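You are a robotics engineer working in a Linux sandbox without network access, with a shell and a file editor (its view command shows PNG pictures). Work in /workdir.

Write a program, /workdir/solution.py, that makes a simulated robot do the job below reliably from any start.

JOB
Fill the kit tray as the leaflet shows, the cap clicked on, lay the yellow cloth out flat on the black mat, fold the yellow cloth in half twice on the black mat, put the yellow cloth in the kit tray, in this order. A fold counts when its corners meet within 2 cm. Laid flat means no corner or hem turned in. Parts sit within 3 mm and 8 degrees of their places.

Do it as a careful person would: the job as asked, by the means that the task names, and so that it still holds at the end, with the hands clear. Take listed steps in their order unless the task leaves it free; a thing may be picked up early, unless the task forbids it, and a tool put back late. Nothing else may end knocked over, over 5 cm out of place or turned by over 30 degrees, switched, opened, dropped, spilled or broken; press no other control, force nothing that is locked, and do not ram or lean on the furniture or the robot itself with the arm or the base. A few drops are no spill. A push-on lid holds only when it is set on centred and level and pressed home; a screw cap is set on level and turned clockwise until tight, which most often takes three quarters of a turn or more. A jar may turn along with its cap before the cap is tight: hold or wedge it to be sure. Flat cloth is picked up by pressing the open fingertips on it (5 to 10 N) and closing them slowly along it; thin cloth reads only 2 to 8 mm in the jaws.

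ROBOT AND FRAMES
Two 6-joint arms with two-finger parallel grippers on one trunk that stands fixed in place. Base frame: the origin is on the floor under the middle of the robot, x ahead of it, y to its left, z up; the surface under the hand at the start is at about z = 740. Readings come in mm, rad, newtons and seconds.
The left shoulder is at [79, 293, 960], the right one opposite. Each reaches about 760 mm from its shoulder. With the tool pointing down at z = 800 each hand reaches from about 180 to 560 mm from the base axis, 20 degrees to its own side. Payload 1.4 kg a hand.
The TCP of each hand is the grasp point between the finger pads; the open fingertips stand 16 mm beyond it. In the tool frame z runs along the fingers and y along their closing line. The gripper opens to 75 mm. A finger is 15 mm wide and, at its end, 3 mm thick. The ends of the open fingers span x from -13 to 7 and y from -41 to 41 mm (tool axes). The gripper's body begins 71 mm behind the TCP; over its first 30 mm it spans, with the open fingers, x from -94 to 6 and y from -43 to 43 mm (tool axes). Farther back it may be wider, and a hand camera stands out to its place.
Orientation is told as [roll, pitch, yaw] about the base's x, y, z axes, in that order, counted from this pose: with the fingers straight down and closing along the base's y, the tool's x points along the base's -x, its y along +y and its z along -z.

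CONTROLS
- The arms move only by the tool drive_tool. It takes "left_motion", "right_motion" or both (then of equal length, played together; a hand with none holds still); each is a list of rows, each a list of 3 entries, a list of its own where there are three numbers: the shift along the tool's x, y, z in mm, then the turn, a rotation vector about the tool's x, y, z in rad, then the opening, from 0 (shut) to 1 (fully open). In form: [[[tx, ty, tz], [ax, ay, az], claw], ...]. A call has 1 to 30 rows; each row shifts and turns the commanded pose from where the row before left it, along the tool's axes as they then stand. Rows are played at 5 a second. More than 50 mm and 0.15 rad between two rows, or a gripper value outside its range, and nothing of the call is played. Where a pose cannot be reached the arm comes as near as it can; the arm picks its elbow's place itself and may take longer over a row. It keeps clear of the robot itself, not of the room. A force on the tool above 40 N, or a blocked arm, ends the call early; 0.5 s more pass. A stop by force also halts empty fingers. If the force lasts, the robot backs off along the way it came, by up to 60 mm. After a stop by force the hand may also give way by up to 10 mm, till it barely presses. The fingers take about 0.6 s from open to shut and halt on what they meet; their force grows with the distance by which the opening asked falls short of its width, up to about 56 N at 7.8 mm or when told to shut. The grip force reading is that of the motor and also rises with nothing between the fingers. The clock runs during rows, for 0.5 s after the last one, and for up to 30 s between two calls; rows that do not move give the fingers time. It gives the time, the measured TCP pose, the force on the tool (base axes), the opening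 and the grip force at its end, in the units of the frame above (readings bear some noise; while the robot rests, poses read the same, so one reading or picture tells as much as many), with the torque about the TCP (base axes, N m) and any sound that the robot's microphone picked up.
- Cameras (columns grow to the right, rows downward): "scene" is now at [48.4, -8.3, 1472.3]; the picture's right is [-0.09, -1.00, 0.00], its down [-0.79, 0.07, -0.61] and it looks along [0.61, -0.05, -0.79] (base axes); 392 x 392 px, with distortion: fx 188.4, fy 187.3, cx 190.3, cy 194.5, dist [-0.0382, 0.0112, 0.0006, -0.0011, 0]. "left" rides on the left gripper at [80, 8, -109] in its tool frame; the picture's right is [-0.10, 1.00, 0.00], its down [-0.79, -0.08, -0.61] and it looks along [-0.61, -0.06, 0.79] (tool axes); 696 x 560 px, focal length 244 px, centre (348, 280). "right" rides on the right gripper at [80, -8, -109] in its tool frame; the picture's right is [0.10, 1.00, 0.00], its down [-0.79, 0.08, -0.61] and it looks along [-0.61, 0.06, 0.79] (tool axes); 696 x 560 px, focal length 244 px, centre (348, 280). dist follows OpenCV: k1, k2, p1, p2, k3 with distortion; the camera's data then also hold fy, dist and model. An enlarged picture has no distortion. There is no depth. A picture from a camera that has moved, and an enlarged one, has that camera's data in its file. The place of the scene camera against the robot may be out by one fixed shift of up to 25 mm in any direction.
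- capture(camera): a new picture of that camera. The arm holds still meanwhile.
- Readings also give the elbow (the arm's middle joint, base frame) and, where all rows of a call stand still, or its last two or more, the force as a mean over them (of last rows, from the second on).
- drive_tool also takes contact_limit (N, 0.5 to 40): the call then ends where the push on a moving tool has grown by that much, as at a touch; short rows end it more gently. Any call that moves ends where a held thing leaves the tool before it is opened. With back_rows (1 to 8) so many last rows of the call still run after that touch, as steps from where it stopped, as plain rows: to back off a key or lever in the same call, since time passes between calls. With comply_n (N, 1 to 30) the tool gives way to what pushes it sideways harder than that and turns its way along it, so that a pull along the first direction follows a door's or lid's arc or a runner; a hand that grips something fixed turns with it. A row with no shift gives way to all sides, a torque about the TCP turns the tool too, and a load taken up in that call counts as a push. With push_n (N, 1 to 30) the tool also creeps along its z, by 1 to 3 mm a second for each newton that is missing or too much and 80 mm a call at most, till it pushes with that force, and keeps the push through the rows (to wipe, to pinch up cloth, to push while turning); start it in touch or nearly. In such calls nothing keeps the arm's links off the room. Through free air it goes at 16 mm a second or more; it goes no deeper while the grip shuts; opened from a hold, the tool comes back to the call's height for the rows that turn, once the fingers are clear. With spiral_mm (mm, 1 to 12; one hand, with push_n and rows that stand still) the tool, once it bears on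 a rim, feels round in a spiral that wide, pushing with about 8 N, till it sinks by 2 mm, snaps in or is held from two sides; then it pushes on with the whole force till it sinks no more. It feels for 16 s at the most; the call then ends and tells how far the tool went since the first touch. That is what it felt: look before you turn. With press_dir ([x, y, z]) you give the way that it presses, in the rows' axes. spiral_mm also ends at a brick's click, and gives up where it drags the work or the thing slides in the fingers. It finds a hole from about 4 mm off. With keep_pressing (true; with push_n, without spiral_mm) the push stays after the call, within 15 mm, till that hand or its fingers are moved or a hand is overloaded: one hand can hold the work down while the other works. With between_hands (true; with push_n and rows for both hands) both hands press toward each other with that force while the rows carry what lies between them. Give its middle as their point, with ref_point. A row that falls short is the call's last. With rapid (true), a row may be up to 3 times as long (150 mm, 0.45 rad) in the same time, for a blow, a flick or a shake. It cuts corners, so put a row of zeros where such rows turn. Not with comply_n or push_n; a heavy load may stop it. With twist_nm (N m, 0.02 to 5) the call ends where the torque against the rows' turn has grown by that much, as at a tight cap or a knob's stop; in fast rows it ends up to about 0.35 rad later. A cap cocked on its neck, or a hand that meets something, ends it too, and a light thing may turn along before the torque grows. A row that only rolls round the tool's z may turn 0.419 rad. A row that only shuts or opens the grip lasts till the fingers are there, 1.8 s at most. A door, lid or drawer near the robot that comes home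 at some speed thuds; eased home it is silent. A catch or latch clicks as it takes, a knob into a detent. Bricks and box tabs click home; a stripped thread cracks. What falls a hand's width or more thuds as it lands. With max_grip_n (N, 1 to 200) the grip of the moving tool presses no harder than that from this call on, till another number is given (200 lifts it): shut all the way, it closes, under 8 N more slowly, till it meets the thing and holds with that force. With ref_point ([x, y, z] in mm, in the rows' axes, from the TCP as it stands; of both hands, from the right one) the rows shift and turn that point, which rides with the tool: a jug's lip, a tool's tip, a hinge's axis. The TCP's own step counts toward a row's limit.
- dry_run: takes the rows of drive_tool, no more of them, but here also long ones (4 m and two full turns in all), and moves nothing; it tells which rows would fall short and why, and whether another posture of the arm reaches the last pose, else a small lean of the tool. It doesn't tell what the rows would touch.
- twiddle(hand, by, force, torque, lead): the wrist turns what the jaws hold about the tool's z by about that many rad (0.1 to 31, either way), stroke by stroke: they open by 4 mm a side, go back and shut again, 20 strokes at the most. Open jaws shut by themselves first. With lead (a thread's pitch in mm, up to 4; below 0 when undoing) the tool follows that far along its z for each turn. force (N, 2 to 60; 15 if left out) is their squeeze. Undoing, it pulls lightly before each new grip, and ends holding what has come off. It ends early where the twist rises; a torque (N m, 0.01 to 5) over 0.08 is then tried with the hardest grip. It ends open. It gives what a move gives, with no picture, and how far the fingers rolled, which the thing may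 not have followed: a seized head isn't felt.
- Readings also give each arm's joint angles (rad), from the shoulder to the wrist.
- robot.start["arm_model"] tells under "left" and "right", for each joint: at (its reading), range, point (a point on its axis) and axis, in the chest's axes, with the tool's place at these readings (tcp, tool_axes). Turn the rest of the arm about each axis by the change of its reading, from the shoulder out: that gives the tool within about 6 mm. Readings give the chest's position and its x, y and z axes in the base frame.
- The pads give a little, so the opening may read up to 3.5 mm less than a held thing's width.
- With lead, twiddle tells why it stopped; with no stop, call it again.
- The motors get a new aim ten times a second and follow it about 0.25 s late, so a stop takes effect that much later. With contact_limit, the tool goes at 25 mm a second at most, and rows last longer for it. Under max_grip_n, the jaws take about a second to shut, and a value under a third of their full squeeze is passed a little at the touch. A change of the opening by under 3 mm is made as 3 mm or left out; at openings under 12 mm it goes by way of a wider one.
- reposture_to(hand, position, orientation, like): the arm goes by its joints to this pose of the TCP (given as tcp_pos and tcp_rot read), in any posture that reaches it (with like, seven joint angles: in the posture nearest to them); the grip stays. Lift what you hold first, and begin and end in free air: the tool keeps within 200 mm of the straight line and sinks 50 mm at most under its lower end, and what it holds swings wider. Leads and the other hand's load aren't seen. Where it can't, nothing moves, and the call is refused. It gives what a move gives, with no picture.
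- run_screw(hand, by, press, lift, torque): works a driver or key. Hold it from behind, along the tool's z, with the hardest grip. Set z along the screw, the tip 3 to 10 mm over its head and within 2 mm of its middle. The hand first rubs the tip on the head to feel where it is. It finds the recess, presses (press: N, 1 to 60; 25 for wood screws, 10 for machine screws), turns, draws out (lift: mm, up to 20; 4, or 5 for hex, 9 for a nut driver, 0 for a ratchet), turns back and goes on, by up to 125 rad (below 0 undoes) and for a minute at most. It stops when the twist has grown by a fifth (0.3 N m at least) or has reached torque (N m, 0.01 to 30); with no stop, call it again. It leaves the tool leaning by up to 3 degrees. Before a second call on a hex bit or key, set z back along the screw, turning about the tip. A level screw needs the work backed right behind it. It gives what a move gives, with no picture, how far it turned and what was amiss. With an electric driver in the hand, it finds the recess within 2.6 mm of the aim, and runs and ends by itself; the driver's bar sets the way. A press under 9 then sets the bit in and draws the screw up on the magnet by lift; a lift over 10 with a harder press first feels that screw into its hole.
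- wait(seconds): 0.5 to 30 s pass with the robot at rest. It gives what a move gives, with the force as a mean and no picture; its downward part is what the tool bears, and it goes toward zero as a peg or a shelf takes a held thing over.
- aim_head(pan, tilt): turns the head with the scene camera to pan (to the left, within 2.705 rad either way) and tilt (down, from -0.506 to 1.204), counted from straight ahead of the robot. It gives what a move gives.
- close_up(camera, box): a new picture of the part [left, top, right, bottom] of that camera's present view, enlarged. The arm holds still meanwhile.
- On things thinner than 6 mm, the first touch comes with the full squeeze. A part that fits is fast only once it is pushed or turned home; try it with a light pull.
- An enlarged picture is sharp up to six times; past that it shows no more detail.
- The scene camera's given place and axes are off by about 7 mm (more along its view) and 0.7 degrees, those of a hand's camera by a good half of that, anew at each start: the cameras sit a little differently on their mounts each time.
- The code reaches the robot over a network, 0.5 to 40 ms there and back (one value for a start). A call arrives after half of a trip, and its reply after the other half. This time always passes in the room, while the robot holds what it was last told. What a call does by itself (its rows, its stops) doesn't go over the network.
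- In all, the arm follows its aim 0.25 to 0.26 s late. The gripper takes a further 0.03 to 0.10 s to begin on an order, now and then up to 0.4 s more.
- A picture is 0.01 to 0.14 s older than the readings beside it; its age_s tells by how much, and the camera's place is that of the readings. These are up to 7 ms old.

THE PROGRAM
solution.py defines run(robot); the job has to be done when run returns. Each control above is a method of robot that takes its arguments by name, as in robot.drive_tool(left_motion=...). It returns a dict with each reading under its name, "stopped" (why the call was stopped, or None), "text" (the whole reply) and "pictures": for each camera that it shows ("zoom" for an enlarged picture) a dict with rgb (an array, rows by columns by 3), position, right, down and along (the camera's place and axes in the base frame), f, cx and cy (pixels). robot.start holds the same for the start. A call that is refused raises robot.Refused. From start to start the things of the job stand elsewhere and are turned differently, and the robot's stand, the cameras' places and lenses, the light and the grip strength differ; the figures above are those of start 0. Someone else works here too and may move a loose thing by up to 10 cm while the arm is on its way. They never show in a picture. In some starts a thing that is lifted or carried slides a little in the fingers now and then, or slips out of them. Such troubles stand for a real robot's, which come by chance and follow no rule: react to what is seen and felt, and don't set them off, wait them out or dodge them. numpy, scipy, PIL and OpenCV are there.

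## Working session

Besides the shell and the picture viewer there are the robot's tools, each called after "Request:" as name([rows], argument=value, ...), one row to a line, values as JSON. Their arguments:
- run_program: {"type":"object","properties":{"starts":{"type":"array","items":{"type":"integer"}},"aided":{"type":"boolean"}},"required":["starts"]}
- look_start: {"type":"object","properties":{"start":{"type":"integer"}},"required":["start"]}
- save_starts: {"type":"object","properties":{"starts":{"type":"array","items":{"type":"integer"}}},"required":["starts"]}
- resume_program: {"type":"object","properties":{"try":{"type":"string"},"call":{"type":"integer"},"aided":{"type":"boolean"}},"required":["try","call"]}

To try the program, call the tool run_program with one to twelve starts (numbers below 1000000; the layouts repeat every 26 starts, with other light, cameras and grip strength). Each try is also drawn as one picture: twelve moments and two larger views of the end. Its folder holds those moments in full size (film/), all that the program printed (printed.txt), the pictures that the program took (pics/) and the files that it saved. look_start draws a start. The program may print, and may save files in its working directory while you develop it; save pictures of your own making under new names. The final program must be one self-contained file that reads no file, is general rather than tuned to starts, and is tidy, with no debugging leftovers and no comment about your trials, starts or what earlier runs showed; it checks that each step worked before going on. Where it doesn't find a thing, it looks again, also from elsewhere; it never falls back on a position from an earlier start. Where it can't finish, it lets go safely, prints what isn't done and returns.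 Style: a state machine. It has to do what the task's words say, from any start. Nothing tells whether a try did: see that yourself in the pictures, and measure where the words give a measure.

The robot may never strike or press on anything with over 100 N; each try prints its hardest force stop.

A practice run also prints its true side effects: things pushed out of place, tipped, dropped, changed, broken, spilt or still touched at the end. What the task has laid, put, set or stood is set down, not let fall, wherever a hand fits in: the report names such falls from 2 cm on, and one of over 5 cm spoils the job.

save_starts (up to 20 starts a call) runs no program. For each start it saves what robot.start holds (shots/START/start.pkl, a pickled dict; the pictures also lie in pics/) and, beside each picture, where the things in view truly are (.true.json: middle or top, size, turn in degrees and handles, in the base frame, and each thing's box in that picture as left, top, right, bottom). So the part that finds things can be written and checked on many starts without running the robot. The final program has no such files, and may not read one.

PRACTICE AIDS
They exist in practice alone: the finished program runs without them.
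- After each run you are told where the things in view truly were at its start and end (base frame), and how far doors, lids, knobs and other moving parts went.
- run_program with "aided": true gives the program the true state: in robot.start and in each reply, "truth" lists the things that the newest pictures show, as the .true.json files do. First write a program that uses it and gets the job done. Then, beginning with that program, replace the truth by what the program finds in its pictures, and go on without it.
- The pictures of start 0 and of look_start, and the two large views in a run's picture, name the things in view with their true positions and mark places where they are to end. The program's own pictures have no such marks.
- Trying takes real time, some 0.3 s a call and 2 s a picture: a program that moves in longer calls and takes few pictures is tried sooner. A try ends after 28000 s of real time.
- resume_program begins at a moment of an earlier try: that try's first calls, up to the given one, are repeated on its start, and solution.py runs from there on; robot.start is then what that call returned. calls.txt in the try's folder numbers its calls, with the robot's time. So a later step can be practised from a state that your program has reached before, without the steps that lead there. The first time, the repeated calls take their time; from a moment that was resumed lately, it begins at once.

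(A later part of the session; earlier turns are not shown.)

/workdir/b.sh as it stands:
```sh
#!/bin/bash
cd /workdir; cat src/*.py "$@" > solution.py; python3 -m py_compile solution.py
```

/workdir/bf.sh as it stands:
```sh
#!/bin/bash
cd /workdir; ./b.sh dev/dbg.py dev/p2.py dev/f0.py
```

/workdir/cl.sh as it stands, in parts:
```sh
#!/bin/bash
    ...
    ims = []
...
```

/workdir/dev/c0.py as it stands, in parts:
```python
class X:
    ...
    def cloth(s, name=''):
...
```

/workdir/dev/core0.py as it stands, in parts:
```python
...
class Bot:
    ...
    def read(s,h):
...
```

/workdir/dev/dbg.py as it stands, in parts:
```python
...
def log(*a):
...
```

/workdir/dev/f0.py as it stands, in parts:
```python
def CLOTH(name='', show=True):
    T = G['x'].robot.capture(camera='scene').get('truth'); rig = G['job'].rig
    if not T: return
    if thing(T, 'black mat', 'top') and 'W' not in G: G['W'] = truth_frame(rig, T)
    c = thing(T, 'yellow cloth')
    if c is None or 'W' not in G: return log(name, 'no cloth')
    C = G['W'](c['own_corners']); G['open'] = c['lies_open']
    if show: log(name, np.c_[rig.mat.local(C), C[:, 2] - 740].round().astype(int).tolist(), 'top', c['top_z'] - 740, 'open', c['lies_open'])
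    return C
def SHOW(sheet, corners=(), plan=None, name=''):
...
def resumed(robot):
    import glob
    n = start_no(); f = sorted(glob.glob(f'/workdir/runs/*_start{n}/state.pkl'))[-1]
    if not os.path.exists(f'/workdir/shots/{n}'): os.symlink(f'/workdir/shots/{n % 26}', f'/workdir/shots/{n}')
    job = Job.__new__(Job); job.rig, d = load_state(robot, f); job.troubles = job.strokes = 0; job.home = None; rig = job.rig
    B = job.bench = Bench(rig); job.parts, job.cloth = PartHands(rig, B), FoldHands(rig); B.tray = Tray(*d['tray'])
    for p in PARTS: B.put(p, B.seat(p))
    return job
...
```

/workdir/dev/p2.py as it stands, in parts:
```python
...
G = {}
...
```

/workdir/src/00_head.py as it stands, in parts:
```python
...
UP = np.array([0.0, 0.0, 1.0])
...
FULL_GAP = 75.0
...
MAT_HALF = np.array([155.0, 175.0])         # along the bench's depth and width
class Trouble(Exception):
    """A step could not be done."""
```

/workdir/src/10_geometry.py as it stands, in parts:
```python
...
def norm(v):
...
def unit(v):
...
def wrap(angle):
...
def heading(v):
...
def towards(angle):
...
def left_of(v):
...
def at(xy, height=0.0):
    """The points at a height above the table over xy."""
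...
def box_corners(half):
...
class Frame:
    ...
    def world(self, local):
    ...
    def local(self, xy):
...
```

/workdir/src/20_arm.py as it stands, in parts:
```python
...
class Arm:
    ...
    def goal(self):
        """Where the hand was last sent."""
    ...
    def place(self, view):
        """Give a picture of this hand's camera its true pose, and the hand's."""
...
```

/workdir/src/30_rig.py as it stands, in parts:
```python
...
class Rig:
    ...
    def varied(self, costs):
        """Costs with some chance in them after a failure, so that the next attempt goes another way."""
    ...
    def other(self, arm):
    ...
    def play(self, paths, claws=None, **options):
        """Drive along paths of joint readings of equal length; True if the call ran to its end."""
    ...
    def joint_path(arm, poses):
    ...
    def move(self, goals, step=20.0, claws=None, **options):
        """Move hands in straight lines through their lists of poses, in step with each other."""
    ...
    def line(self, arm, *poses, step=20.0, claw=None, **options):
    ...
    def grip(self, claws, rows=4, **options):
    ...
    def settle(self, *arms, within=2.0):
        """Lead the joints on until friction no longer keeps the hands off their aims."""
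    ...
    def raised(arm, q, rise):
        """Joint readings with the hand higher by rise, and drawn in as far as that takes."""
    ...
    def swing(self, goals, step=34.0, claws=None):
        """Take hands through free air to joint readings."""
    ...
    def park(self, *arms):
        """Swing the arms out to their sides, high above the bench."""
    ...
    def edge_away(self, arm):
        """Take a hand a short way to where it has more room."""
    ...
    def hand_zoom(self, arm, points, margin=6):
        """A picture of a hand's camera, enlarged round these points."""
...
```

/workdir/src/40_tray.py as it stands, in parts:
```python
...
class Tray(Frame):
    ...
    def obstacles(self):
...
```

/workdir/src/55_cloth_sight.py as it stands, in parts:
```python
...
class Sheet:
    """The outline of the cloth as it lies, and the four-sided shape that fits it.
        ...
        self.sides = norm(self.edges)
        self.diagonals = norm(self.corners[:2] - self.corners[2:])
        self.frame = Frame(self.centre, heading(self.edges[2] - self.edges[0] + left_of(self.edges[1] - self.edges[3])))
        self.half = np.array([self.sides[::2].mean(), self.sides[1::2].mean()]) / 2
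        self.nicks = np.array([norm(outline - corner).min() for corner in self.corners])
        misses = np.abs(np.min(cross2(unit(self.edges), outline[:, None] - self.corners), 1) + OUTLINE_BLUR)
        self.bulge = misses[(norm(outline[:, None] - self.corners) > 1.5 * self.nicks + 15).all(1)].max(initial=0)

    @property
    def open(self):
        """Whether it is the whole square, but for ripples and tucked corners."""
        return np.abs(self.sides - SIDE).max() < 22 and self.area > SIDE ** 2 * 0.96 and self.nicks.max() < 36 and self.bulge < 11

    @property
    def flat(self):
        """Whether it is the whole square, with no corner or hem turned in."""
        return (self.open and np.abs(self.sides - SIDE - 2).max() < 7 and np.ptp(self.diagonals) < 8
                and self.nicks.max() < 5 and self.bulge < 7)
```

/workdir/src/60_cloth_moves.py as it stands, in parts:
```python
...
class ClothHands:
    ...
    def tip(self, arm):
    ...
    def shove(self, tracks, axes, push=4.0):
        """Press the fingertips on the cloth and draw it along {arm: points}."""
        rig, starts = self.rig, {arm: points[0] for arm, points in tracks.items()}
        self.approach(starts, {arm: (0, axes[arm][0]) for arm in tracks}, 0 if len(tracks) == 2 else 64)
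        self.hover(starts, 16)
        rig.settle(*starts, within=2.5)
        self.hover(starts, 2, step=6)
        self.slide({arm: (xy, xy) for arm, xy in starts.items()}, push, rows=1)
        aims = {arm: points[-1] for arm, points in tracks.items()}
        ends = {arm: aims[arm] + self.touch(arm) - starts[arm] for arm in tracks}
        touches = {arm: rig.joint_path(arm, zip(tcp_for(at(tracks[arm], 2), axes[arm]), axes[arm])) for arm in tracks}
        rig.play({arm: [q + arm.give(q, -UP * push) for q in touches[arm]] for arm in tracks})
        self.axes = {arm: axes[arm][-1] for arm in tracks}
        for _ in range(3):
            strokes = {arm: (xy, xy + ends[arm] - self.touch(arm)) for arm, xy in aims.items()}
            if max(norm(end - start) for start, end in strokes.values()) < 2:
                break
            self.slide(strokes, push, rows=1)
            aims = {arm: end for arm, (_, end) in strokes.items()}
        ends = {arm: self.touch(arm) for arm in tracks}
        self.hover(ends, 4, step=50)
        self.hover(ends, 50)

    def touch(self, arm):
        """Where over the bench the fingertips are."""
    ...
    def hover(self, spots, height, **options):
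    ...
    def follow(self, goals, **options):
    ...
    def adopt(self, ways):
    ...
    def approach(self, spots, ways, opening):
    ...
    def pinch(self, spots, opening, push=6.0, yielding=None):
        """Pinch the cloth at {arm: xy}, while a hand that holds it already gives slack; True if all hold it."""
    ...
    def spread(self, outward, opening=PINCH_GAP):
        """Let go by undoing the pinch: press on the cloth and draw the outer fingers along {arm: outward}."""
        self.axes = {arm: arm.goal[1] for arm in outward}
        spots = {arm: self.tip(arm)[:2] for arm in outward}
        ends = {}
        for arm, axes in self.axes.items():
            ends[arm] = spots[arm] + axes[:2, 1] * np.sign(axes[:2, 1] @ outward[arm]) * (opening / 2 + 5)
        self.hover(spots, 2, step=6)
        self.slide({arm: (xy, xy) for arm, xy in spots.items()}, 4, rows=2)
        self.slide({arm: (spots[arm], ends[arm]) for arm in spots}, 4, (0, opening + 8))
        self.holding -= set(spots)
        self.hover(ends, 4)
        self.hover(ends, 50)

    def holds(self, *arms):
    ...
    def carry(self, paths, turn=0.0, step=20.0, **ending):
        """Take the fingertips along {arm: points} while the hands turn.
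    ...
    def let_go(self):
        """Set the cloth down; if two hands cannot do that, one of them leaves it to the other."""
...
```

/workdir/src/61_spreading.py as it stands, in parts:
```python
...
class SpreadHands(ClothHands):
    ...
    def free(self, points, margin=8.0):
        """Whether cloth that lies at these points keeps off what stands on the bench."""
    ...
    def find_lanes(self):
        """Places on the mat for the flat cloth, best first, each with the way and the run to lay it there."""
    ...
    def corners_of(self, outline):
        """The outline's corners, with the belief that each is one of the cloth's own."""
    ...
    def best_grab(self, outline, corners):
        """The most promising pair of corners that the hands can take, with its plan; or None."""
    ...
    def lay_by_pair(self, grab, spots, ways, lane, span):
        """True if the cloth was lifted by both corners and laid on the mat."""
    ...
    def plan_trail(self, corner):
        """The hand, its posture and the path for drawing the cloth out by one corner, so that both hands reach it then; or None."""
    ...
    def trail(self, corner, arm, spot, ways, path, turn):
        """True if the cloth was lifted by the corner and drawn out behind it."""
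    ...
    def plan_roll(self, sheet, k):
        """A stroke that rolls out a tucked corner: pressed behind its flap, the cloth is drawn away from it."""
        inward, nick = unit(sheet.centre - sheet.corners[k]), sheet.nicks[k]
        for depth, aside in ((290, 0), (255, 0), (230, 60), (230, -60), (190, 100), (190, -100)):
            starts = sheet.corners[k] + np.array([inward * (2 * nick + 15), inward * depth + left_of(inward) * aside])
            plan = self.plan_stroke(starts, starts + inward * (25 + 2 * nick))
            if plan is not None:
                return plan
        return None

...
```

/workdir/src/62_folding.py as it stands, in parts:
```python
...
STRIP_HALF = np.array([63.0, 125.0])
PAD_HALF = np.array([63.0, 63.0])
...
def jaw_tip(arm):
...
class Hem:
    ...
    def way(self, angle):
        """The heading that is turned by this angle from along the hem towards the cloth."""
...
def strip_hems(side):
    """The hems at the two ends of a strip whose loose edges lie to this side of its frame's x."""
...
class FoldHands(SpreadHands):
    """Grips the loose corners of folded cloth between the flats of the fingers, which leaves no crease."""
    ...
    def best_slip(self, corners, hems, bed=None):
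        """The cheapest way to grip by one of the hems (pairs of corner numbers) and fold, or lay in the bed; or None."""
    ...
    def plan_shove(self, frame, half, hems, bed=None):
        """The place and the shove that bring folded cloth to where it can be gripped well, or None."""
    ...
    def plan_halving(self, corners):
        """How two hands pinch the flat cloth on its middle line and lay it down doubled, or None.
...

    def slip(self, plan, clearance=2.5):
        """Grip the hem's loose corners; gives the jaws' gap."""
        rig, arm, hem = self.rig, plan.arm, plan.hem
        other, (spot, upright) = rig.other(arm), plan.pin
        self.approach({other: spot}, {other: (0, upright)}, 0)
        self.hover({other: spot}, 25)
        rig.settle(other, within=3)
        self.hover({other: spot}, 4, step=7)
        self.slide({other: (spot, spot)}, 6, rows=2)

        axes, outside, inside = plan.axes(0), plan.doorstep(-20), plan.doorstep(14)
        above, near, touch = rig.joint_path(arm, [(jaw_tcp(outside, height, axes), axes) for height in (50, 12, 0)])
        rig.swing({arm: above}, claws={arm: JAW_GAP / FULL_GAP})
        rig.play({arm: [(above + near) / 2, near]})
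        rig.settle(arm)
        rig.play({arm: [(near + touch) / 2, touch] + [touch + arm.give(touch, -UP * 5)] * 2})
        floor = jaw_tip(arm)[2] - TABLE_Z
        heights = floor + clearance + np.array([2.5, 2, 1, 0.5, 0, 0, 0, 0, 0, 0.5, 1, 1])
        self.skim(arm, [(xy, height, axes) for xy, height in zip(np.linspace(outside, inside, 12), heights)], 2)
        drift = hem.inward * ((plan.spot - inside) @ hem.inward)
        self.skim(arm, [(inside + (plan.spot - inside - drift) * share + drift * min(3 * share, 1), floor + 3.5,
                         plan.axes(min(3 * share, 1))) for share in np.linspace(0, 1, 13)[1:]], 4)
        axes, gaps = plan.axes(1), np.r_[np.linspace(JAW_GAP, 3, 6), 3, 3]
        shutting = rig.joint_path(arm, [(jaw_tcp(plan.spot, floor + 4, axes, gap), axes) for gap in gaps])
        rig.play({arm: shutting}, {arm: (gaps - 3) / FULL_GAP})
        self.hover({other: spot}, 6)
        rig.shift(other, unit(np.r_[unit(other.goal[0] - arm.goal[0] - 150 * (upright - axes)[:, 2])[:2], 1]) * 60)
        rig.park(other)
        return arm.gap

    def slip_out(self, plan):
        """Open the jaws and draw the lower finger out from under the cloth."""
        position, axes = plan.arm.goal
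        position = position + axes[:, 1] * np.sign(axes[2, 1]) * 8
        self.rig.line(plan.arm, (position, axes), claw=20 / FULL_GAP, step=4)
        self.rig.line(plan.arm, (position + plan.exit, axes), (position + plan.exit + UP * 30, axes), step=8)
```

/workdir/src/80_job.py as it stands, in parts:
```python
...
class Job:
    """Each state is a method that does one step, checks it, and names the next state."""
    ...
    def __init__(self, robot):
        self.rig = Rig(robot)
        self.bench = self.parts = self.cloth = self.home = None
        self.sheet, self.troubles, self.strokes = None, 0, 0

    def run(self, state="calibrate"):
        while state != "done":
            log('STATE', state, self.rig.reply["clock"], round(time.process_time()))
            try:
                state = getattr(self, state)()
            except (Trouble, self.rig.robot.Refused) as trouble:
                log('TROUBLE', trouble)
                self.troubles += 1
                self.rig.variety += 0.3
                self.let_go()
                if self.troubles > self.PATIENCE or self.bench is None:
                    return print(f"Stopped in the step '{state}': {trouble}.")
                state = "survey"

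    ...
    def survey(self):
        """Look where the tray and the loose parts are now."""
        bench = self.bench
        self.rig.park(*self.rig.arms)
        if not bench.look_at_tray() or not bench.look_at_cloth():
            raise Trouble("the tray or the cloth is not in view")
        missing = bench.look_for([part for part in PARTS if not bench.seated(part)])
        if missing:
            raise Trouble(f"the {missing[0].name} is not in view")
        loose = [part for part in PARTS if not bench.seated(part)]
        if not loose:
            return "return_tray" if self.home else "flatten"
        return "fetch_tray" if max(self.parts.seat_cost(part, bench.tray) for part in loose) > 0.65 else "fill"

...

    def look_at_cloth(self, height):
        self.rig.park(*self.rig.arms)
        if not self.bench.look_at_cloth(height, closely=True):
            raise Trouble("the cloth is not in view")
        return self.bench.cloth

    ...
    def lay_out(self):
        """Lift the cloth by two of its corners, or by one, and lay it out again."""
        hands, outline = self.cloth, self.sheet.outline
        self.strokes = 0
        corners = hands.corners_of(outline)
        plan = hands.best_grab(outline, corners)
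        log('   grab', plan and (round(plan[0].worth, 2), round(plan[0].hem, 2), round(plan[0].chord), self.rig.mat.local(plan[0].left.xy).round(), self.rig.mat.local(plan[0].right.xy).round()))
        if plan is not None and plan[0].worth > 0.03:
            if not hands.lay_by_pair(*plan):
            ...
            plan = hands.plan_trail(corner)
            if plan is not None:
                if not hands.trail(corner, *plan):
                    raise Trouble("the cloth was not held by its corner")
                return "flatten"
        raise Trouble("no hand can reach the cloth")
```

```bash
cd /workdir; python3 - <<'P'
def sub(f, a, b):
    s = open(f).read(); assert s.count(a) == 1, (f, a, s.count(a)); open(f, 'w').write(s.replace(a, b))
f = 'src/60_cloth_moves.py'
sub(f, '''        ends = {arm: self.touch(arm) for arm in tracks}
        self.hover(ends, 4, step=50)
        self.hover(ends, 50)
''', '''        self.rise({arm: self.touch(arm) for arm in tracks})

    def rise(self, spots):
        """Stop pressing at {arm: xy} and lift the hands off the cloth."""
        self.hover(spots, 4, step=50)
        self.rig.play({arm: np.linspace(arm.aim, self.rig.raised(arm, arm.aim, 45), 5)[1:] for arm in spots})
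''')
sub(f, '''        self.holding -= set(spots)
        self.hover(ends, 4)
        self.hover(ends, 50)
''', '''        self.holding -= set(spots)
        self.rise(ends)
''')
f = 'src/62_folding.py'
sub(f, '''    def slip(self, plan, clearance=2.5):
        """Grip the hem's loose corners; gives the jaws' gap."""''', '''    def slip(self, plan, thickness):
        """Grip the hem's loose corners; True if the jaws hold all layers, which are at least this thick."""''')
sub(f, "heights = floor + clearance + np.array(", "heights = floor + 2.2 + np.array(")
sub(f, '''        self.hover({other: spot}, 6)
        rig.shift(other, unit(np.r_[unit(other.goal[0] - arm.goal[0] - 150 * (upright - axes)[:, 2])[:2], 1]) * 60)
        rig.park(other)
        return arm.gap

    def slip_out(self, plan):
        """Open the jaws and draw the lower finger out from under the cloth."""
        position, axes = plan.arm.goal
        position = position + axes[:, 1] * np.sign(axes[2, 1]) * 8
        self.rig.line(plan.arm, (position, axes), claw=20 / FULL_GAP, step=4)
        self.rig.line(plan.arm, (position + plan.exit, axes), (position + plan.exit + UP * 30, axes), step=8)
''', '''        self.adopt({arm: (0, axes)})
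        self.holding.add(arm)
        log('   slip gap', arm.gap, arm.name, 'cost', round(plan.cost, 2), plan.entry.round(1), plan.grip.round(1), 'floor', round(floor, 1)); CLOTH('   slip')
        if not (held := arm.gap >= thickness):
            self.slip_out(arm, np.r_[-towards(hem.way(plan.grip[0])) * 40, 0])
        self.hover({other: spot}, 6)
        for _ in range(2):
            rig.edge_away(other)
        rig.park(other)
        return held

    def slip_out(self, arm, way):
        """Open the jaws and draw the lower finger this way out from under the cloth."""
        position, axes = arm.goal
        position = position + axes[:, 1] * np.sign(axes[2, 1]) * 8
        self.follow({arm: [(position, axes)]}, claws={arm: 20 / FULL_GAP}, step=4)
        self.holding.discard(arm)
        self.follow({arm: [(position + way, axes)]}, step=8)
        self.rig.play({arm: np.linspace(arm.aim, self.rig.raised(arm, arm.aim, 45), 6)[1:]})

    def turn_page(self, plan):
        """Make the second fold with the corners that the hand holds."""
        self.follow({plan.arm: plan.poses})
        self.rig.settle(plan.arm); CLOTH('   down')
        self.slip_out(plan.arm, plan.exit)

    def deliver(self, plan):
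        """Lay the pad that the hand holds in the bed."""
        rig, arm = self.rig, plan.arm
        rig.shift(arm, UP * 45)
        rig.swing({arm: rig.joint_path(arm, plan.poses[:1])[0]}); CLOTH('   over')
        self.follow({arm: plan.poses[1:]}, step=12)
        rig.settle(arm); CLOTH('   down')
        self.slip_out(arm, plan.exit)
''')
f = 'src/80_job.py'
s = open(f).read(); i = s.index('    def look_at_cloth(self, height):')
s = s[:i] + '''    def look_at_cloth(self, height, yaw):
        self.rig.park(*self.rig.arms)
        if not self.bench.look_at_cloth(height, closely=True):
            raise Trouble("the cloth is not in view")
        self.sheet = Sheet(self.bench.cloth, yaw)
        SHOW(self.sheet, name=self.stage)
        return self.sheet

    def begin(self, stage, facing=None):
        """Go on to a stage of the cloth's handling, which is taken up again after a trouble."""
        self.stage, self.facing, self.strokes = stage, facing, 0
        return stage

    def on_mat(self, sheet):
        return (np.abs(self.rig.mat.local(sheet.corners)) < MAT_HALF - 3).all()

    def flatten(self):
        """Choose by the cloth's outline what it needs next to lie flat on the mat."""
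        hands, sheet = self.cloth, self.look_at_cloth(3, self.rig.mat.yaw)
        hands.lanes = hands.lanes or hands.find_lanes()
        if G['n'] > G.get('max', 9):
            return "done"
        if (np.abs(self.bench.tray.bed.local(sheet.outline.mean(0))) < 95).all():
            return "take_out"
        if sheet.flat and self.on_mat(sheet):
            return "halve"
        return "smooth" if sheet.open and self.strokes < 4 else "lay_out"

    def smooth(self):
        """Roll out a tucked corner, or press the corners down and square the cloth up."""
        hands, sheet = self.cloth, self.sheet
        self.strokes += 1
        plan = sheet.nicks.max() > 14 and hands.plan_roll(sheet, sheet.nicks.argmax())
        log('   roll', bool(plan))
        plan = plan or hands.plan_smoothing(sheet, hands.lanes[0][0])
        log('   stroke', plan and (round(plan[0], 2), [(self.rig.mat.local(t[0]).round(), (t[-1] - t[0]).round()) for t in plan[1].values()]))
        if plan is None:
            return "lay_out"
        hands.hints = []
        hands.shove(*plan[1:])
        return "flatten"

    def lay_out(self):
        """Lift the cloth by two of its corners, or by one, and lay it out again."""
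        hands, outline = self.cloth, self.sheet.outline
        self.strokes = 0
        corners = hands.corners_of(outline)
        plan = hands.best_grab(outline, corners)
        log('   grab', plan and (round(plan[0].worth, 2), round(plan[0].hem, 2), round(plan[0].chord), self.rig.mat.local(plan[0].left.xy).round(), self.rig.mat.local(plan[0].right.xy).round()))
        if plan is not None and plan[0].worth > 0.03:
            if not hands.lay_by_pair(*plan):
                raise Trouble("the cloth was not held by both corners")
            return "flatten"
        beliefs = self.rig.varied([corner.belief for corner in corners])
        for corner in [corners[i] for i in np.argsort(-beliefs)]:
            plan = hands.plan_trail(corner)
            if plan is not None:
                if not hands.trail(corner, *plan):
                    raise Trouble("the cloth was not held by its corner")
                return "flatten"
        raise Trouble("no hand can reach the cloth")

    def take_out(self):
        """Bring cloth that lies badly in the tray back on to the mat."""
        bed = self.bench.tray.bed
        del self.rig.obstacles["bed"]
        if not self.cloth.fetch(bed.world(np.clip(bed.local(self.sheet.outline.mean(0)), -50, 50))):
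            raise Trouble("the cloth did not come out of the tray")
        return "survey"

    def halve(self):
        """Make the first fold."""
        plan = self.cloth.plan_halving(self.sheet.corners)
        if plan is None:
            return "smooth" if self.strokes < 4 else "lay_out"
        *move, place, side = plan
        log('   halve', self.rig.mat.local(place.xy), round(place.yaw, 2), side, 'turn', round(move[2], 2))
        if not self.cloth.halve(*plan):
            raise Trouble("the cloth was not caught on its middle line")
        return self.begin("quarter", heading(side * place.axes[0]))

    def grip_folded(self, half, hems, thickness, bed=None):
        """Grip the folded cloth's loose corners and give the plan; or shove it to where that is easier, and give None."""
        hands, sheet = self.cloth, self.sheet
        self.strokes += 1
        plan = hands.best_slip(sheet.corners, hems, bed)
        if plan is None or plan.cost > 0.5 + 0.3 * self.strokes:
            found = hands.plan_shove(sheet.frame, half, hems, bed)
            log('   shove', plan and round(plan.cost, 2), found and (self.rig.mat.local(found[0].xy), round(wrap(found[0].yaw - sheet.frame.yaw), 2), [a.name for a in found[1][0]]))
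            if found is not None:
                self.facing = found[0].yaw
                return hands.shove(*found[1])
        if plan is None:
            raise Trouble("no hand can grip the folded cloth")
        self.facing = sheet.frame.yaw
        return plan if hands.slip(plan, thickness) else None

    def quarter(self):
        """Check the first fold, whose loose edges lie towards facing, and make the second."""
        sheet = self.look_at_cloth(3, self.facing)
        if not sheet.halved or not self.on_mat(sheet) or self.strokes > 5:
            return self.begin("flatten")
        plan = self.grip_folded(STRIP_HALF, strip_hems(1), 2.0)
        if plan is None:
            return "quarter"
        self.cloth.turn_page(plan)
        return self.begin("pack", heading(plan.hem.along + plan.hem.inward) - np.pi / 4)

    def pack(self):
        """Check the second fold, whose loose corners lie to the left of facing, and put the cloth in the tray."""
        sheet = self.look_at_cloth(5, self.facing)
        if not sheet.quartered or not self.on_mat(sheet) or self.strokes > 7:
            return self.begin("flatten")
        plan = self.grip_folded(PAD_HALF, ((1, 0), (3, 0)), 4.7, self.bench.tray.bed)
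        if plan is None:
            return "pack"
        self.cloth.deliver(plan)
        return self.begin("inspect")

    def inspect(self):
        """Check that the cloth lies folded in the tray."""
        bed = self.bench.tray.bed
        sheet = self.look_at_cloth(9, bed.yaw)
        log('   bed', bed.local(sheet.corners).round().tolist())
        return "done"
'''
s = s.replace('return "return_tray" if self.home else "flatten"', 'return "return_tray" if self.home else self.stage')
s = s.replace('self.sheet, self.troubles, self.strokes = None, 0, 0', 'self.sheet, self.troubles = None, 0\n        self.begin("flatten")')
s = s.replace('''                self.let_go()
                if''', '''                with contextlib.suppress(Trouble, self.rig.robot.Refused):
                    self.let_go()
                if''')
open(f, 'w').write(s)
f = 'src/55_cloth_sight.py'
open(f, 'a').write('''
    @property
    def halved(self):
        """Whether it is folded once, across its frame's x, with the corners meeting."""
        return np.abs(self.half - [63, 126]).max() < 14

    @property
    def quartered(self):
        """Whether it is folded twice, with the corners meeting."""
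        return np.abs(self.half - 63).max() < 14
''')
f = 'src/61_spreading.py'
sub(f, '''            if plan is not None:
                return plan
        return None

    def plan_smoothing''', '''            if plan is not None:
                return plan
        return None

    def fetch(self, spot):
        """True if the cloth was pinched at this spot and set down on the mat."""
        plans = [self.plan({arm: spot}, {arm: left_of(unit(spot - arm.base))}, 1.0) for arm in self.rig.arms]
        if not any(plans):
            return False
        ways = min(filter(None, plans), key=lambda plan: plan[0])[1]
        spots = dict.fromkeys(ways, spot)
        self.approach(spots, ways, self.OPENING)
        held = self.pinch(spots, self.OPENING)
        self.carry(dict.fromkeys(ways, [at(spot, 60), at(spot + (self.rig.mat.xy - spot) * 0.3, 220)]))
        self.let_go()
        return held

    def plan_smoothing''')
sub(f, '''        inward, nick = unit(sheet.centre - sheet.corners[k]), sheet.nicks[k]
''', '''        inward, nick = unit(sheet.centre - sheet.corners[k]), sheet.nicks[k]
        shift = inward * (20 + 2 * nick)
        if self.rig.mat.local(sheet.corners + shift)[:, 0].min() < -MAT_HALF[0] - 22 or not self.free(sheet.outline + shift, 0):
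            return None
''')
sub(f, "starts + inward * (25 + 2 * nick))", "starts + shift)")
f = 'dev/f0.py'
sub(f, "job.troubles = job.strokes = 0;", "job.troubles = 0; job.begin(G.get('state', 'flatten'), G.get('facing'));")
sub(f, "'top', c['top_z'] - 740, 'open', c['lies_open'])", "'top', c['top_z'] - 740, 'open', c['lies_open'], 'pairs', np.sort([norm(C[i] - C[j]) for i in range(4) for j in range(i)]).round().astype(int).tolist())")
P
echo "max=14" > dev/params.txt; ./bf.sh; grep -n "def box_corners" -A4 src/10_geometry.py
```

```text
66:def box_corners(half):
67-    return np.array([[1, 1], [-1, 1], [-1, -1], [1, -1]]) * np.asarray(half, float)
68-
69-
70-class Frame:
```

Request:
resume_program(try="151_start43", call=420, aided=true)

```text
start 43: the program ran to its end; ended at 1258 s after 403 calls; force stops 0; side effects: none; picture: runs/157_start43/film.png
truly, at the start (base frame, mm): screen spray middle [667.0, 348.0, 784.0], turned -114.0 degrees; dust brush middle [595.0, 169.0, 776.0], turned -62.0 degrees; swab tube middle [460.0, -7.0, 773.0], turned -99.0 degrees; spray cap middle [569.0, 326.0, 753.0], turned -84.0 degrees; yellow cloth middle [308.0, 519.0, 759.0], its own corners [[339.0, 643.0, 743.0], [314.0, 533.0, 741.0], [382.0, 456.0, 741.0], [211.0, 513.0, 741.0]], 31% lying open; black mat top [372.0, 215.0, 740.0], turned -90.0 degrees; kit tray top [495.0, 504.0, 744.0], turned -90.0 degrees; keyboard unit middle [522.0, -447.0, 745.0], turned -88.0 degrees; terminal case middle [585.0, -295.0, 766.0], turned -90.0 degrees; display unit middle [612.0, -447.0, 744.0], turned -92.0 degrees; cell cradle middle [535.0, -570.0, 744.0], turned -90.0 degrees; face plate middle [585.0, -120.0, 755.0], turned -90.0 degrees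; panel rest middle [585.0, -120.0, 746.0], turned -90.0 degrees; kit tray middle [495.0, 535.0, 755.0], turned -90.0 degrees; thumb nut middle [505.0, -5.0, 745.0], turned -90.0 degrees
truly, at the end (base frame, mm): screen spray middle [549.0, 626.0, 787.0], turned -49.0 degrees; dust brush middle [489.0, 626.0, 780.0], turned -34.0 degrees; swab tube middle [434.0, 625.0, 777.0], turned 15.0 degrees; spray cap middle [549.0, 626.0, 823.0], turned -51.0 degrees; yellow cloth middle [418.0, 234.0, 747.0], its own corners [[329.0, 292.0, 742.0], [420.0, 92.0, 741.0], [300.0, 270.0, 741.0], [502.0, 336.0, 741.0]], 45% lying open; black mat top [372.0, 215.0, 740.0], turned -90.0 degrees; kit tray top [493.0, 504.0, 744.0], turned -89.0 degrees; kit tray middle [493.0, 535.0, 755.0], turned -89.0 degrees
```

```bash
cd /workdir; ./cl.sh 1 "." 6 250 220; grep -c "out of reach" $(ls -d runs/*|tail -1)/spy.txt
```

```text
== runs/157_start43
      6 TROUBLE the cloth was not held by both corners
STATE flatten 570.9 1
  truth [[129,93,1],[128,-162,1],[-127,-158,1],[-129,92,1]] top 8.0 open 0.99 pairs [250,255,255,258,359,361]
#1 call 6 area 65187 sides [255. 248. 251. 257.] diag [356. 358.] nicks [2.  1.1 0.9 3.1] bulge 3.9
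STATE halve 573.1 8
   halve [ 60. -40.] -0.0 1 turn 0.0
STATE quarter 629.4 27
  truth [[102,94,3],[117,-159,1],[115,-160,1],[102,92,1]] top 11.0 open 0.52 pairs [2,3,251,252,253,254]
#2 call 23 area 33627 sides [129. 256. 127. 253.] diag [285. 284.] nicks [2.  0.6 0.3 3.4] bulge 3.4
   slip gap 2.2 left cost 0.22 [0.7 0.9] [0.8 0.8] floor -0.0
   slip [[96,90,17],[113,-157,2],[111,-159,1],[113,78,4]] top 17.0 open 0.49 pairs [3,25,235,237,248,250]
   down [[113,-163,10],[115,-152,1],[111,-158,1],[116,62,3]] top 36.0 open 0.36 pairs [7,10,14,214,220,225]
STATE pack 694.0 28
  truth [[113,-161,7],[115,-152,1],[111,-158,1],[116,64,5]] top 35.0 open 0.36 pairs [7,7,11,216,222,225]
#3 call 60 area 20890 sides [207. 153. 105. 130.] diag [167. 237.] nicks [4.6 5.  0.3 3.4] bulge 26.2
STATE flatten 699.8 28
  truth [[113,-161,7],[115,-152,1],[111,-158,1],[116,64,5]] top 35.0 open 0.36 pairs [7,7,11,216,222,225]
#4 call 64 area 20987 sides [154. 106. 130. 208.] diag [238. 167.] nicks [5.3 0.5 3.1 4.5] bulge 25.2
STATE lay_out 700.6 28
   grab ((0.08),(0.36),242,([119., 44.]),([  -9.,-161.]))
TROUBLE the cloth was not held by both corners
STATE survey 751.7 30
STATE flatten 752.4 30
  truth [[107,-161,5],[112,-152,1],[110,-156,1],[114,53,1]] top 30.0 open 0.35 pairs [4,7,11,205,209,214]
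#5 call 99 area 21184 sides [164. 110. 123. 217.] diag [250. 165.] nicks [15.7  1.   4.   2.3] bulge 8.5
STATE lay_out 753.2 30
   grab ((0.04),(0.32),229,([95.,47.]),([ -14.,-154.]))
TROUBLE the cloth was not held by both corners
STATE survey 793.4 31
STATE flatten 794.1 31
  truth [[110,-149,5],[116,-140,1],[113,-145,1],[108,73,1]] top 29.0 open 0.36 pairs [6,6,12,213,218,222]
#6 call 123 area 21797 sides [169. 112. 125. 224.] diag [259. 164.] nicks [8.3 1.3 4.4 1.2] bulge 8.6
STATE lay_out 794.9 31
   grab ((0.11),(0.35),246,([107., 71.]),([ -10.,-146.]))
   gaps 3.3 2.0 width 139 span 154 turn 0.46 lane [  0. -38.] 0.0 (-1,330) [42.0,42.0]
   hang 3.3 2.0 [([-1.,-3., 0.]),([ 1.,-2.,-0.])]
   hang [[293,-123,228],[231,-135,250],[268,-54,185],[215,55,283]] top 318.0 open 0.28 pairs [67,85,110,156,194,202]
STATE flatten 856.8 33
   peek 88 [207.49 115.7 ] True
  truth [[-21,-127,1],[-68,-167,1],[-33,-111,4],[-128,84,2]] top 34.0 open 0.4 pairs [20,62,66,217,237,258]
#7 call 161 area 24231 sides [ 36. 292. 189. 227.] diag [294. 248.] nicks [ 7.2  8.2 68.6 14.8] bulge 14.3
STATE lay_out 874.6 34
   grab ((0.13),(0.34),252,([-128.,  82.]),([-141.,-169.]))
   gaps 3.5 2.9 width 145 span 154 turn 0.01 lane [  0. -38.] 0.0 (-1,330) [42.0,42.0]
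   hang 3.5 2.9 [([-3.,-3.,-0.]),([-1.,-2.,-4.])]
   hang [[301,-81,228],[243,-142,250],[274,-99,238],[229,48,299]] top 333.0 open 0.26 pairs [34,54,87,164,165,197]
STATE flatten 923.9 36
  truth [[23,-95,1],[-66,-166,1],[-26,-115,1],[-116,97,1]] top 31.0 open 0.45 pairs [53,65,114,230,237,268]
#8 call 193 area 27251 sides [ 65. 361. 280. 201.] diag [418. 182.] nicks [ 11.2  13.6 143.6   0.6] bulge 33.0
STATE lay_out 930.5 36
   grab ((0.07),(0.23),233,([-128.,  75.]),([-121.,-158.]))
TROUBLE the cloth was not held by both corners
STATE survey 959.9 37
STATE flatten 960.6 37
  truth [[17,-84,1],[-73,-149,1],[-31,-98,1],[-124,113,1]] top 32.0 open 0.45 pairs [50,66,111,231,242,267]
#9 call 217 area 27664 sides [ 51. 406. 316. 206.] diag [452. 189.] nicks [ 15.3   7.  180.2   0.4] bulge 33.7
STATE lay_out 961.3 37
   grab ((0.11),(0.52),239,([-124., 111.]),([ 14.,-83.]))
   gaps 3.3 4.0 width 122 span 154 turn -0.27 lane [ 60. -38.] 0.0 (1,280) [42.0,52.0]
   hang 3.3 4.0 [([-0.,-2., 1.]),([-4., 9.,-0.])]
   hang [[-69,-105,277],[-94,-106,250],[-91,0,130],[-114,34,252]] top 312.0 open 0.23 pairs [37,129,141,148,160,182]
STATE flatten 1028.1 39
  truth [[254,-133,1],[139,-141,11],[56,34,1],[158,86,6]] top 44.0 open 0.53 pairs [115,116,194,228,239,259]
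#10 call 264 area 30496 sides [166. 192. 136. 182.] diag [212. 266.] nicks [ 1.4 23.7  2.  15.4] bulge 35.3
STATE lay_out 1037.3 39
   grab ((0.05),(0.33),243,([160., 84.]),([ 139.,-158.]))
   gaps 3.5 2.0 width 129 span 154 turn 0.3 lane [ 60. -38.] 0.0 (1,280) [42.0,42.0]
   hang 3.5 2.0 [([-0., 2., 1.]),([-1., 2.,-1.])]
   hang [[-86,-42,127],[-98,-103,225],[-154,-20,181],[-100,52,260]] top 304.0 open 0.3 pairs [90,109,116,120,159,163]
STATE flatten 1087.6 41
  truth [[52,-63,1],[195,-149,1],[42,-42,1],[162,49,3]] top 31.0 open 0.4 pairs [23,151,157,167,187,201]
#11 call 297 area 26661 sides [199. 210.  56. 230.] diag [273. 211.] nicks [ 0.7  5.8 14.6  0.3] bulge 14.3
STATE lay_out 1095.8 41
   grab ((0.09),(0.4),239,([210., 57.]),([ 190.,-182.]))
   gaps 2.4 1.8 width 131 span 154 turn -0.16 lane [ 60. -38.] 0.0 (1,280) [42.0,42.0]
   hang 2.4 1.8 [([0.,0.,1.]),([ 0.,-0.,-4.])]
   hang [[-189,19,159],[-129,-105,268],[-195,-6,172],[-130,76,243]] top 310.0 open 0.3 pairs [29,117,126,153,176,183]
STATE flatten 1145.9 43
  truth [[13,20,1],[146,-128,7],[-4,15,1],[147,115,1]] top 30.0 open 0.45 pairs [18,164,181,199,207,243]
#12 call 330 area 28841 sides [251. 215.  24. 280.] diag [296. 221.] nicks [41.  11.3 21.   4.9] bulge 24.3
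STATE lay_out 1154.3 44
   grab ((0.19),(0.4),223,([-4.,13.]),([ 180.,-113.]))
TROUBLE the cloth was not held by both corners
STATE survey 1185.8 44
STATE flatten 1186.5 44
  truth [[-22,52,1],[105,-130,1],[-36,31,1],[132,121,1]] top 29.0 open 0.44 pairs [25,169,191,214,222,252]
#13 call 354 area 27496 sides [191. 240. 262.  40.] diag [273. 218.] nicks [11.4 14.7 26.3  3.5] bulge 19.0
STATE lay_out 1187.3 45
   grab ((0.16),(0.4),211,([-36., 29.]),([ 127.,-105.]))
TROUBLE the cloth was not held by both corners
STATE survey 1217.5 45
STATE flatten 1218.2 45
  truth [[-32,66,1],[81,-128,1],[-61,47,1],[129,122,1]] top 29.0 open 0.45 pairs [35,170,204,225,225,255]
#14 call 378 area 28666 sides [199. 244. 270.  35.] diag [280. 224.] nicks [ 7.5  6.  33.2  3.3] bulge 18.3
STATE lay_out 1219.0 46
   grab ((0.15),(0.35),220,([-60., 47.]),([ 103.,-101.]))
TROUBLE the cloth was not held by both corners
STATE survey 1256.5 47
STATE flatten 1257.2 47
  truth [[-43,77,2],[48,-123,1],[-72,55,1],[130,121,1]] top 28.0 open 0.45 pairs [36,179,213,215,220,257]
#15 call 403 area 27922 sides [218. 242. 272.  19.] diag [283. 225.] nicks [ 6.7 14.4 33.6  1.7] bulge 17.7
0
```

View /workdir/view/a.png

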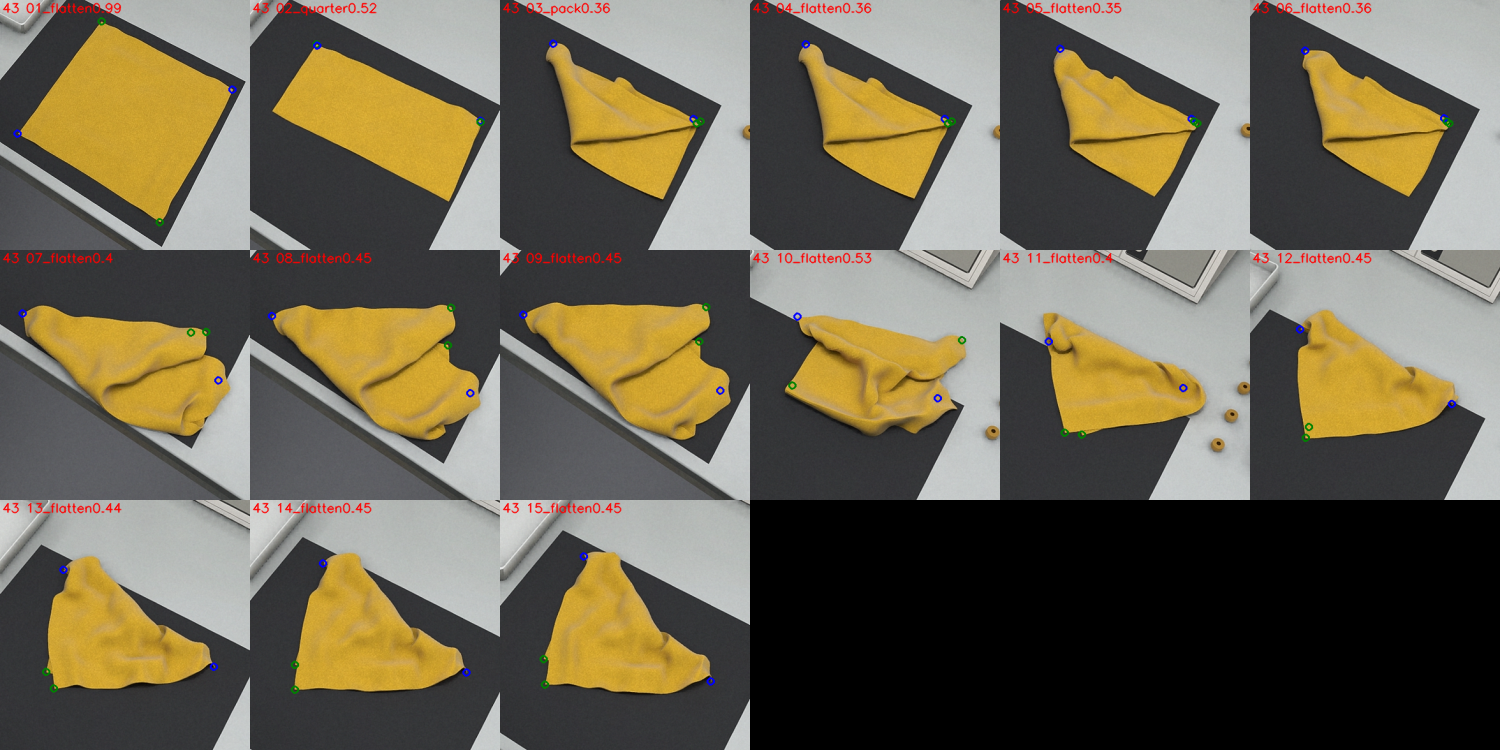

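```bash
cd /workdir; cat > dev/s1.py <<'P'
_skim = FoldHands.skim
def skim(self, arm, stations, rows):
    G['ims'] = G.get('ims', []); n = 6 if rows == 2 else 2
    for i in range(0, len(stations), n):
        _skim(self, arm, stations[i:i + n], min(rows, n)); tip = jaw_tip(arm)
        v = self.rig.hand_zoom(arm, np.vstack([at(tip[:2] + box_corners([45, 45]), h) for h in (0, 30)]))
        G['ims'].append(cv2.resize(v.rgb[..., ::-1].astype(np.uint8), (375, 300))); CLOTH(f'   skim {(tip - at(stations[min(i + n, len(stations)) - 1][0], 0)).round(1)} F {arm.force.round()}')
    ims = G['ims'] + [G['ims'][0] * 0] * (-len(G['ims']) % 4); cv2.imwrite('z_a.png', np.vstack([np.hstack(ims[i:i + 4]) for i in range(0, len(ims), 4)]))
FoldHands.skim = skim
Job.pack = lambda job: (job.look_at_cloth(5, job.facing), 'done')[1]
Job.flatten = lambda job: 'done'
P
echo "max=14, state='quarter', facing=0.0" > dev/params.txt; ./b.sh dev/dbg.py dev/p2.py dev/f0.py dev/s1.py
```

```text
(no output)
```

Request:
resume_program(try="157_start43", call=443, aided=true)

```text
start 43: the program ran to its end; ended at 705 s after 63 calls; force stops 0; side effects: none; picture: runs/158_start43/film.png
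truly, at the start (base frame, mm): screen spray middle [667.0, 348.0, 784.0], turned -114.0 degrees; dust brush middle [595.0, 169.0, 776.0], turned -62.0 degrees; swab tube middle [460.0, -7.0, 773.0], turned -99.0 degrees; spray cap middle [569.0, 326.0, 753.0], turned -84.0 degrees; yellow cloth middle [308.0, 519.0, 759.0], its own corners [[339.0, 643.0, 743.0], [314.0, 533.0, 741.0], [382.0, 456.0, 741.0], [211.0, 513.0, 741.0]], 31% lying open; black mat top [372.0, 215.0, 740.0], turned -90.0 degrees; kit tray top [495.0, 504.0, 744.0], turned -90.0 degrees; keyboard unit middle [522.0, -447.0, 745.0], turned -88.0 degrees; terminal case middle [585.0, -295.0, 766.0], turned -90.0 degrees; display unit middle [612.0, -447.0, 744.0], turned -92.0 degrees; cell cradle middle [535.0, -570.0, 744.0], turned -90.0 degrees; face plate middle [585.0, -120.0, 755.0], turned -90.0 degrees; panel rest middle [585.0, -120.0, 746.0], turned -90.0 degrees; kit tray middle [495.0, 535.0, 755.0], turned -90.0 degrees; thumb nut middle [505.0, -5.0, 745.0], turned -90.0 degrees
truly, at the end (base frame, mm): screen spray middle [549.0, 626.0, 787.0], turned -49.0 degrees; dust brush middle [489.0, 626.0, 780.0], turned -34.0 degrees; swab tube middle [434.0, 625.0, 777.0], turned 15.0 degrees; spray cap middle [549.0, 626.0, 823.0], turned -51.0 degrees; yellow cloth middle [422.0, 118.0, 745.0], its own corners [[484.0, 59.0, 752.0], [477.0, 56.0, 741.0], [475.0, 54.0, 741.0], [497.0, 82.0, 746.0]], 29% lying open; black mat top [372.0, 215.0, 740.0], turned -90.0 degrees; kit tray top [493.0, 504.0, 744.0], turned -89.0 degrees; kit tray middle [493.0, 535.0, 755.0], turned -89.0 degrees
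```

```bash
cd /workdir; ./cl.sh 1 "." 6 250 150; cp $(ls -d runs/*|tail -1)/z_a.png view/b.png
```

```text
== runs/158_start43
STATE quarter 636.2 1
  truth [[102,94,3],[117,-159,1],[115,-160,1],[102,92,1]] top 11.0 open 0.52 pairs [2,3,251,252,253,254]
#1 call 6 area 33654 sides [129. 256. 127. 253.] diag [285. 284.] nicks [2.1 0.8 1.  3.3] bulge 3.3
   skim [ 0.4 -0.5  1.3] F [-3.  2. -0.] [[103,94,3],[117,-159,1],[115,-160,1],[102,92,1]] top 11.0 open 0.52 pairs [2,3,251,252,253,254]
   skim [2.1 0.7 5.9] F [0. 1. 1.] [[100,95,3],[117,-159,1],[115,-160,1],[100,93,1]] top 24.0 open 0.5 pairs [2,3,253,253,255,255]
   skim [-0.6 -0.1  3.7] F [-0. -0. -1.] [[100,95,3],[117,-159,1],[115,-160,1],[100,93,1]] top 20.0 open 0.49 pairs [2,3,253,253,255,255]
   skim [-0.1 -0.7  3.8] F [-3. -1.  3.] [[100,94,3],[116,-158,1],[115,-160,1],[100,93,1]] top 30.0 open 0.49 pairs [2,2,252,253,253,254]
   skim [-3.5 -1.7  3.4] F [-3. -2.  4.] [[100,91,2],[113,-157,2],[112,-159,1],[99,90,1]] top 30.0 open 0.47 pairs [2,2,247,248,249,250]
   skim [-7.7 -4.6  2.8] F [-5. -1.  3.] [[94,87,2],[110,-157,2],[108,-159,1],[92,86,1]] top 26.0 open 0.46 pairs [2,3,244,245,246,246]
   skim [-10.5  -6.3   2.8] F [-5. -1.  4.] [[95,80,2],[107,-158,2],[105,-159,1],[92,78,1]] top 29.0 open 0.45 pairs [2,4,236,237,238,239]
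   skim [-3.5 -0.8  2.2] F [-4. -1.  3.] [[104,77,1],[105,-158,2],[103,-159,1],[96,73,1]] top 30.0 open 0.47 pairs [2,9,231,232,235,236]
   slip gap 2.9 left cost 0.22 [0.7 0.9] [0.8 0.8] floor -0.2
   slip [[110,66,7],[105,-158,2],[103,-159,1],[100,69,1]] top 32.0 open 0.47 pairs [2,12,224,225,227,228]
   down [[118,-127,7],[105,-159,2],[103,-161,1],[121,-124,20]] top 50.0 open 0.28 pairs [3,14,35,38,42,45]
STATE pack 699.3 2
  truth [[112,-156,12],[105,-159,1],[103,-161,1],[125,-133,6]] top 27.0 open 0.29 pairs [3,13,15,27,33,36]
#2 call 63 area 18028 sides [129. 134. 121. 147.] diag [188. 187.] nicks [10.3  3.1  2.   0.3] bulge 3.4
```

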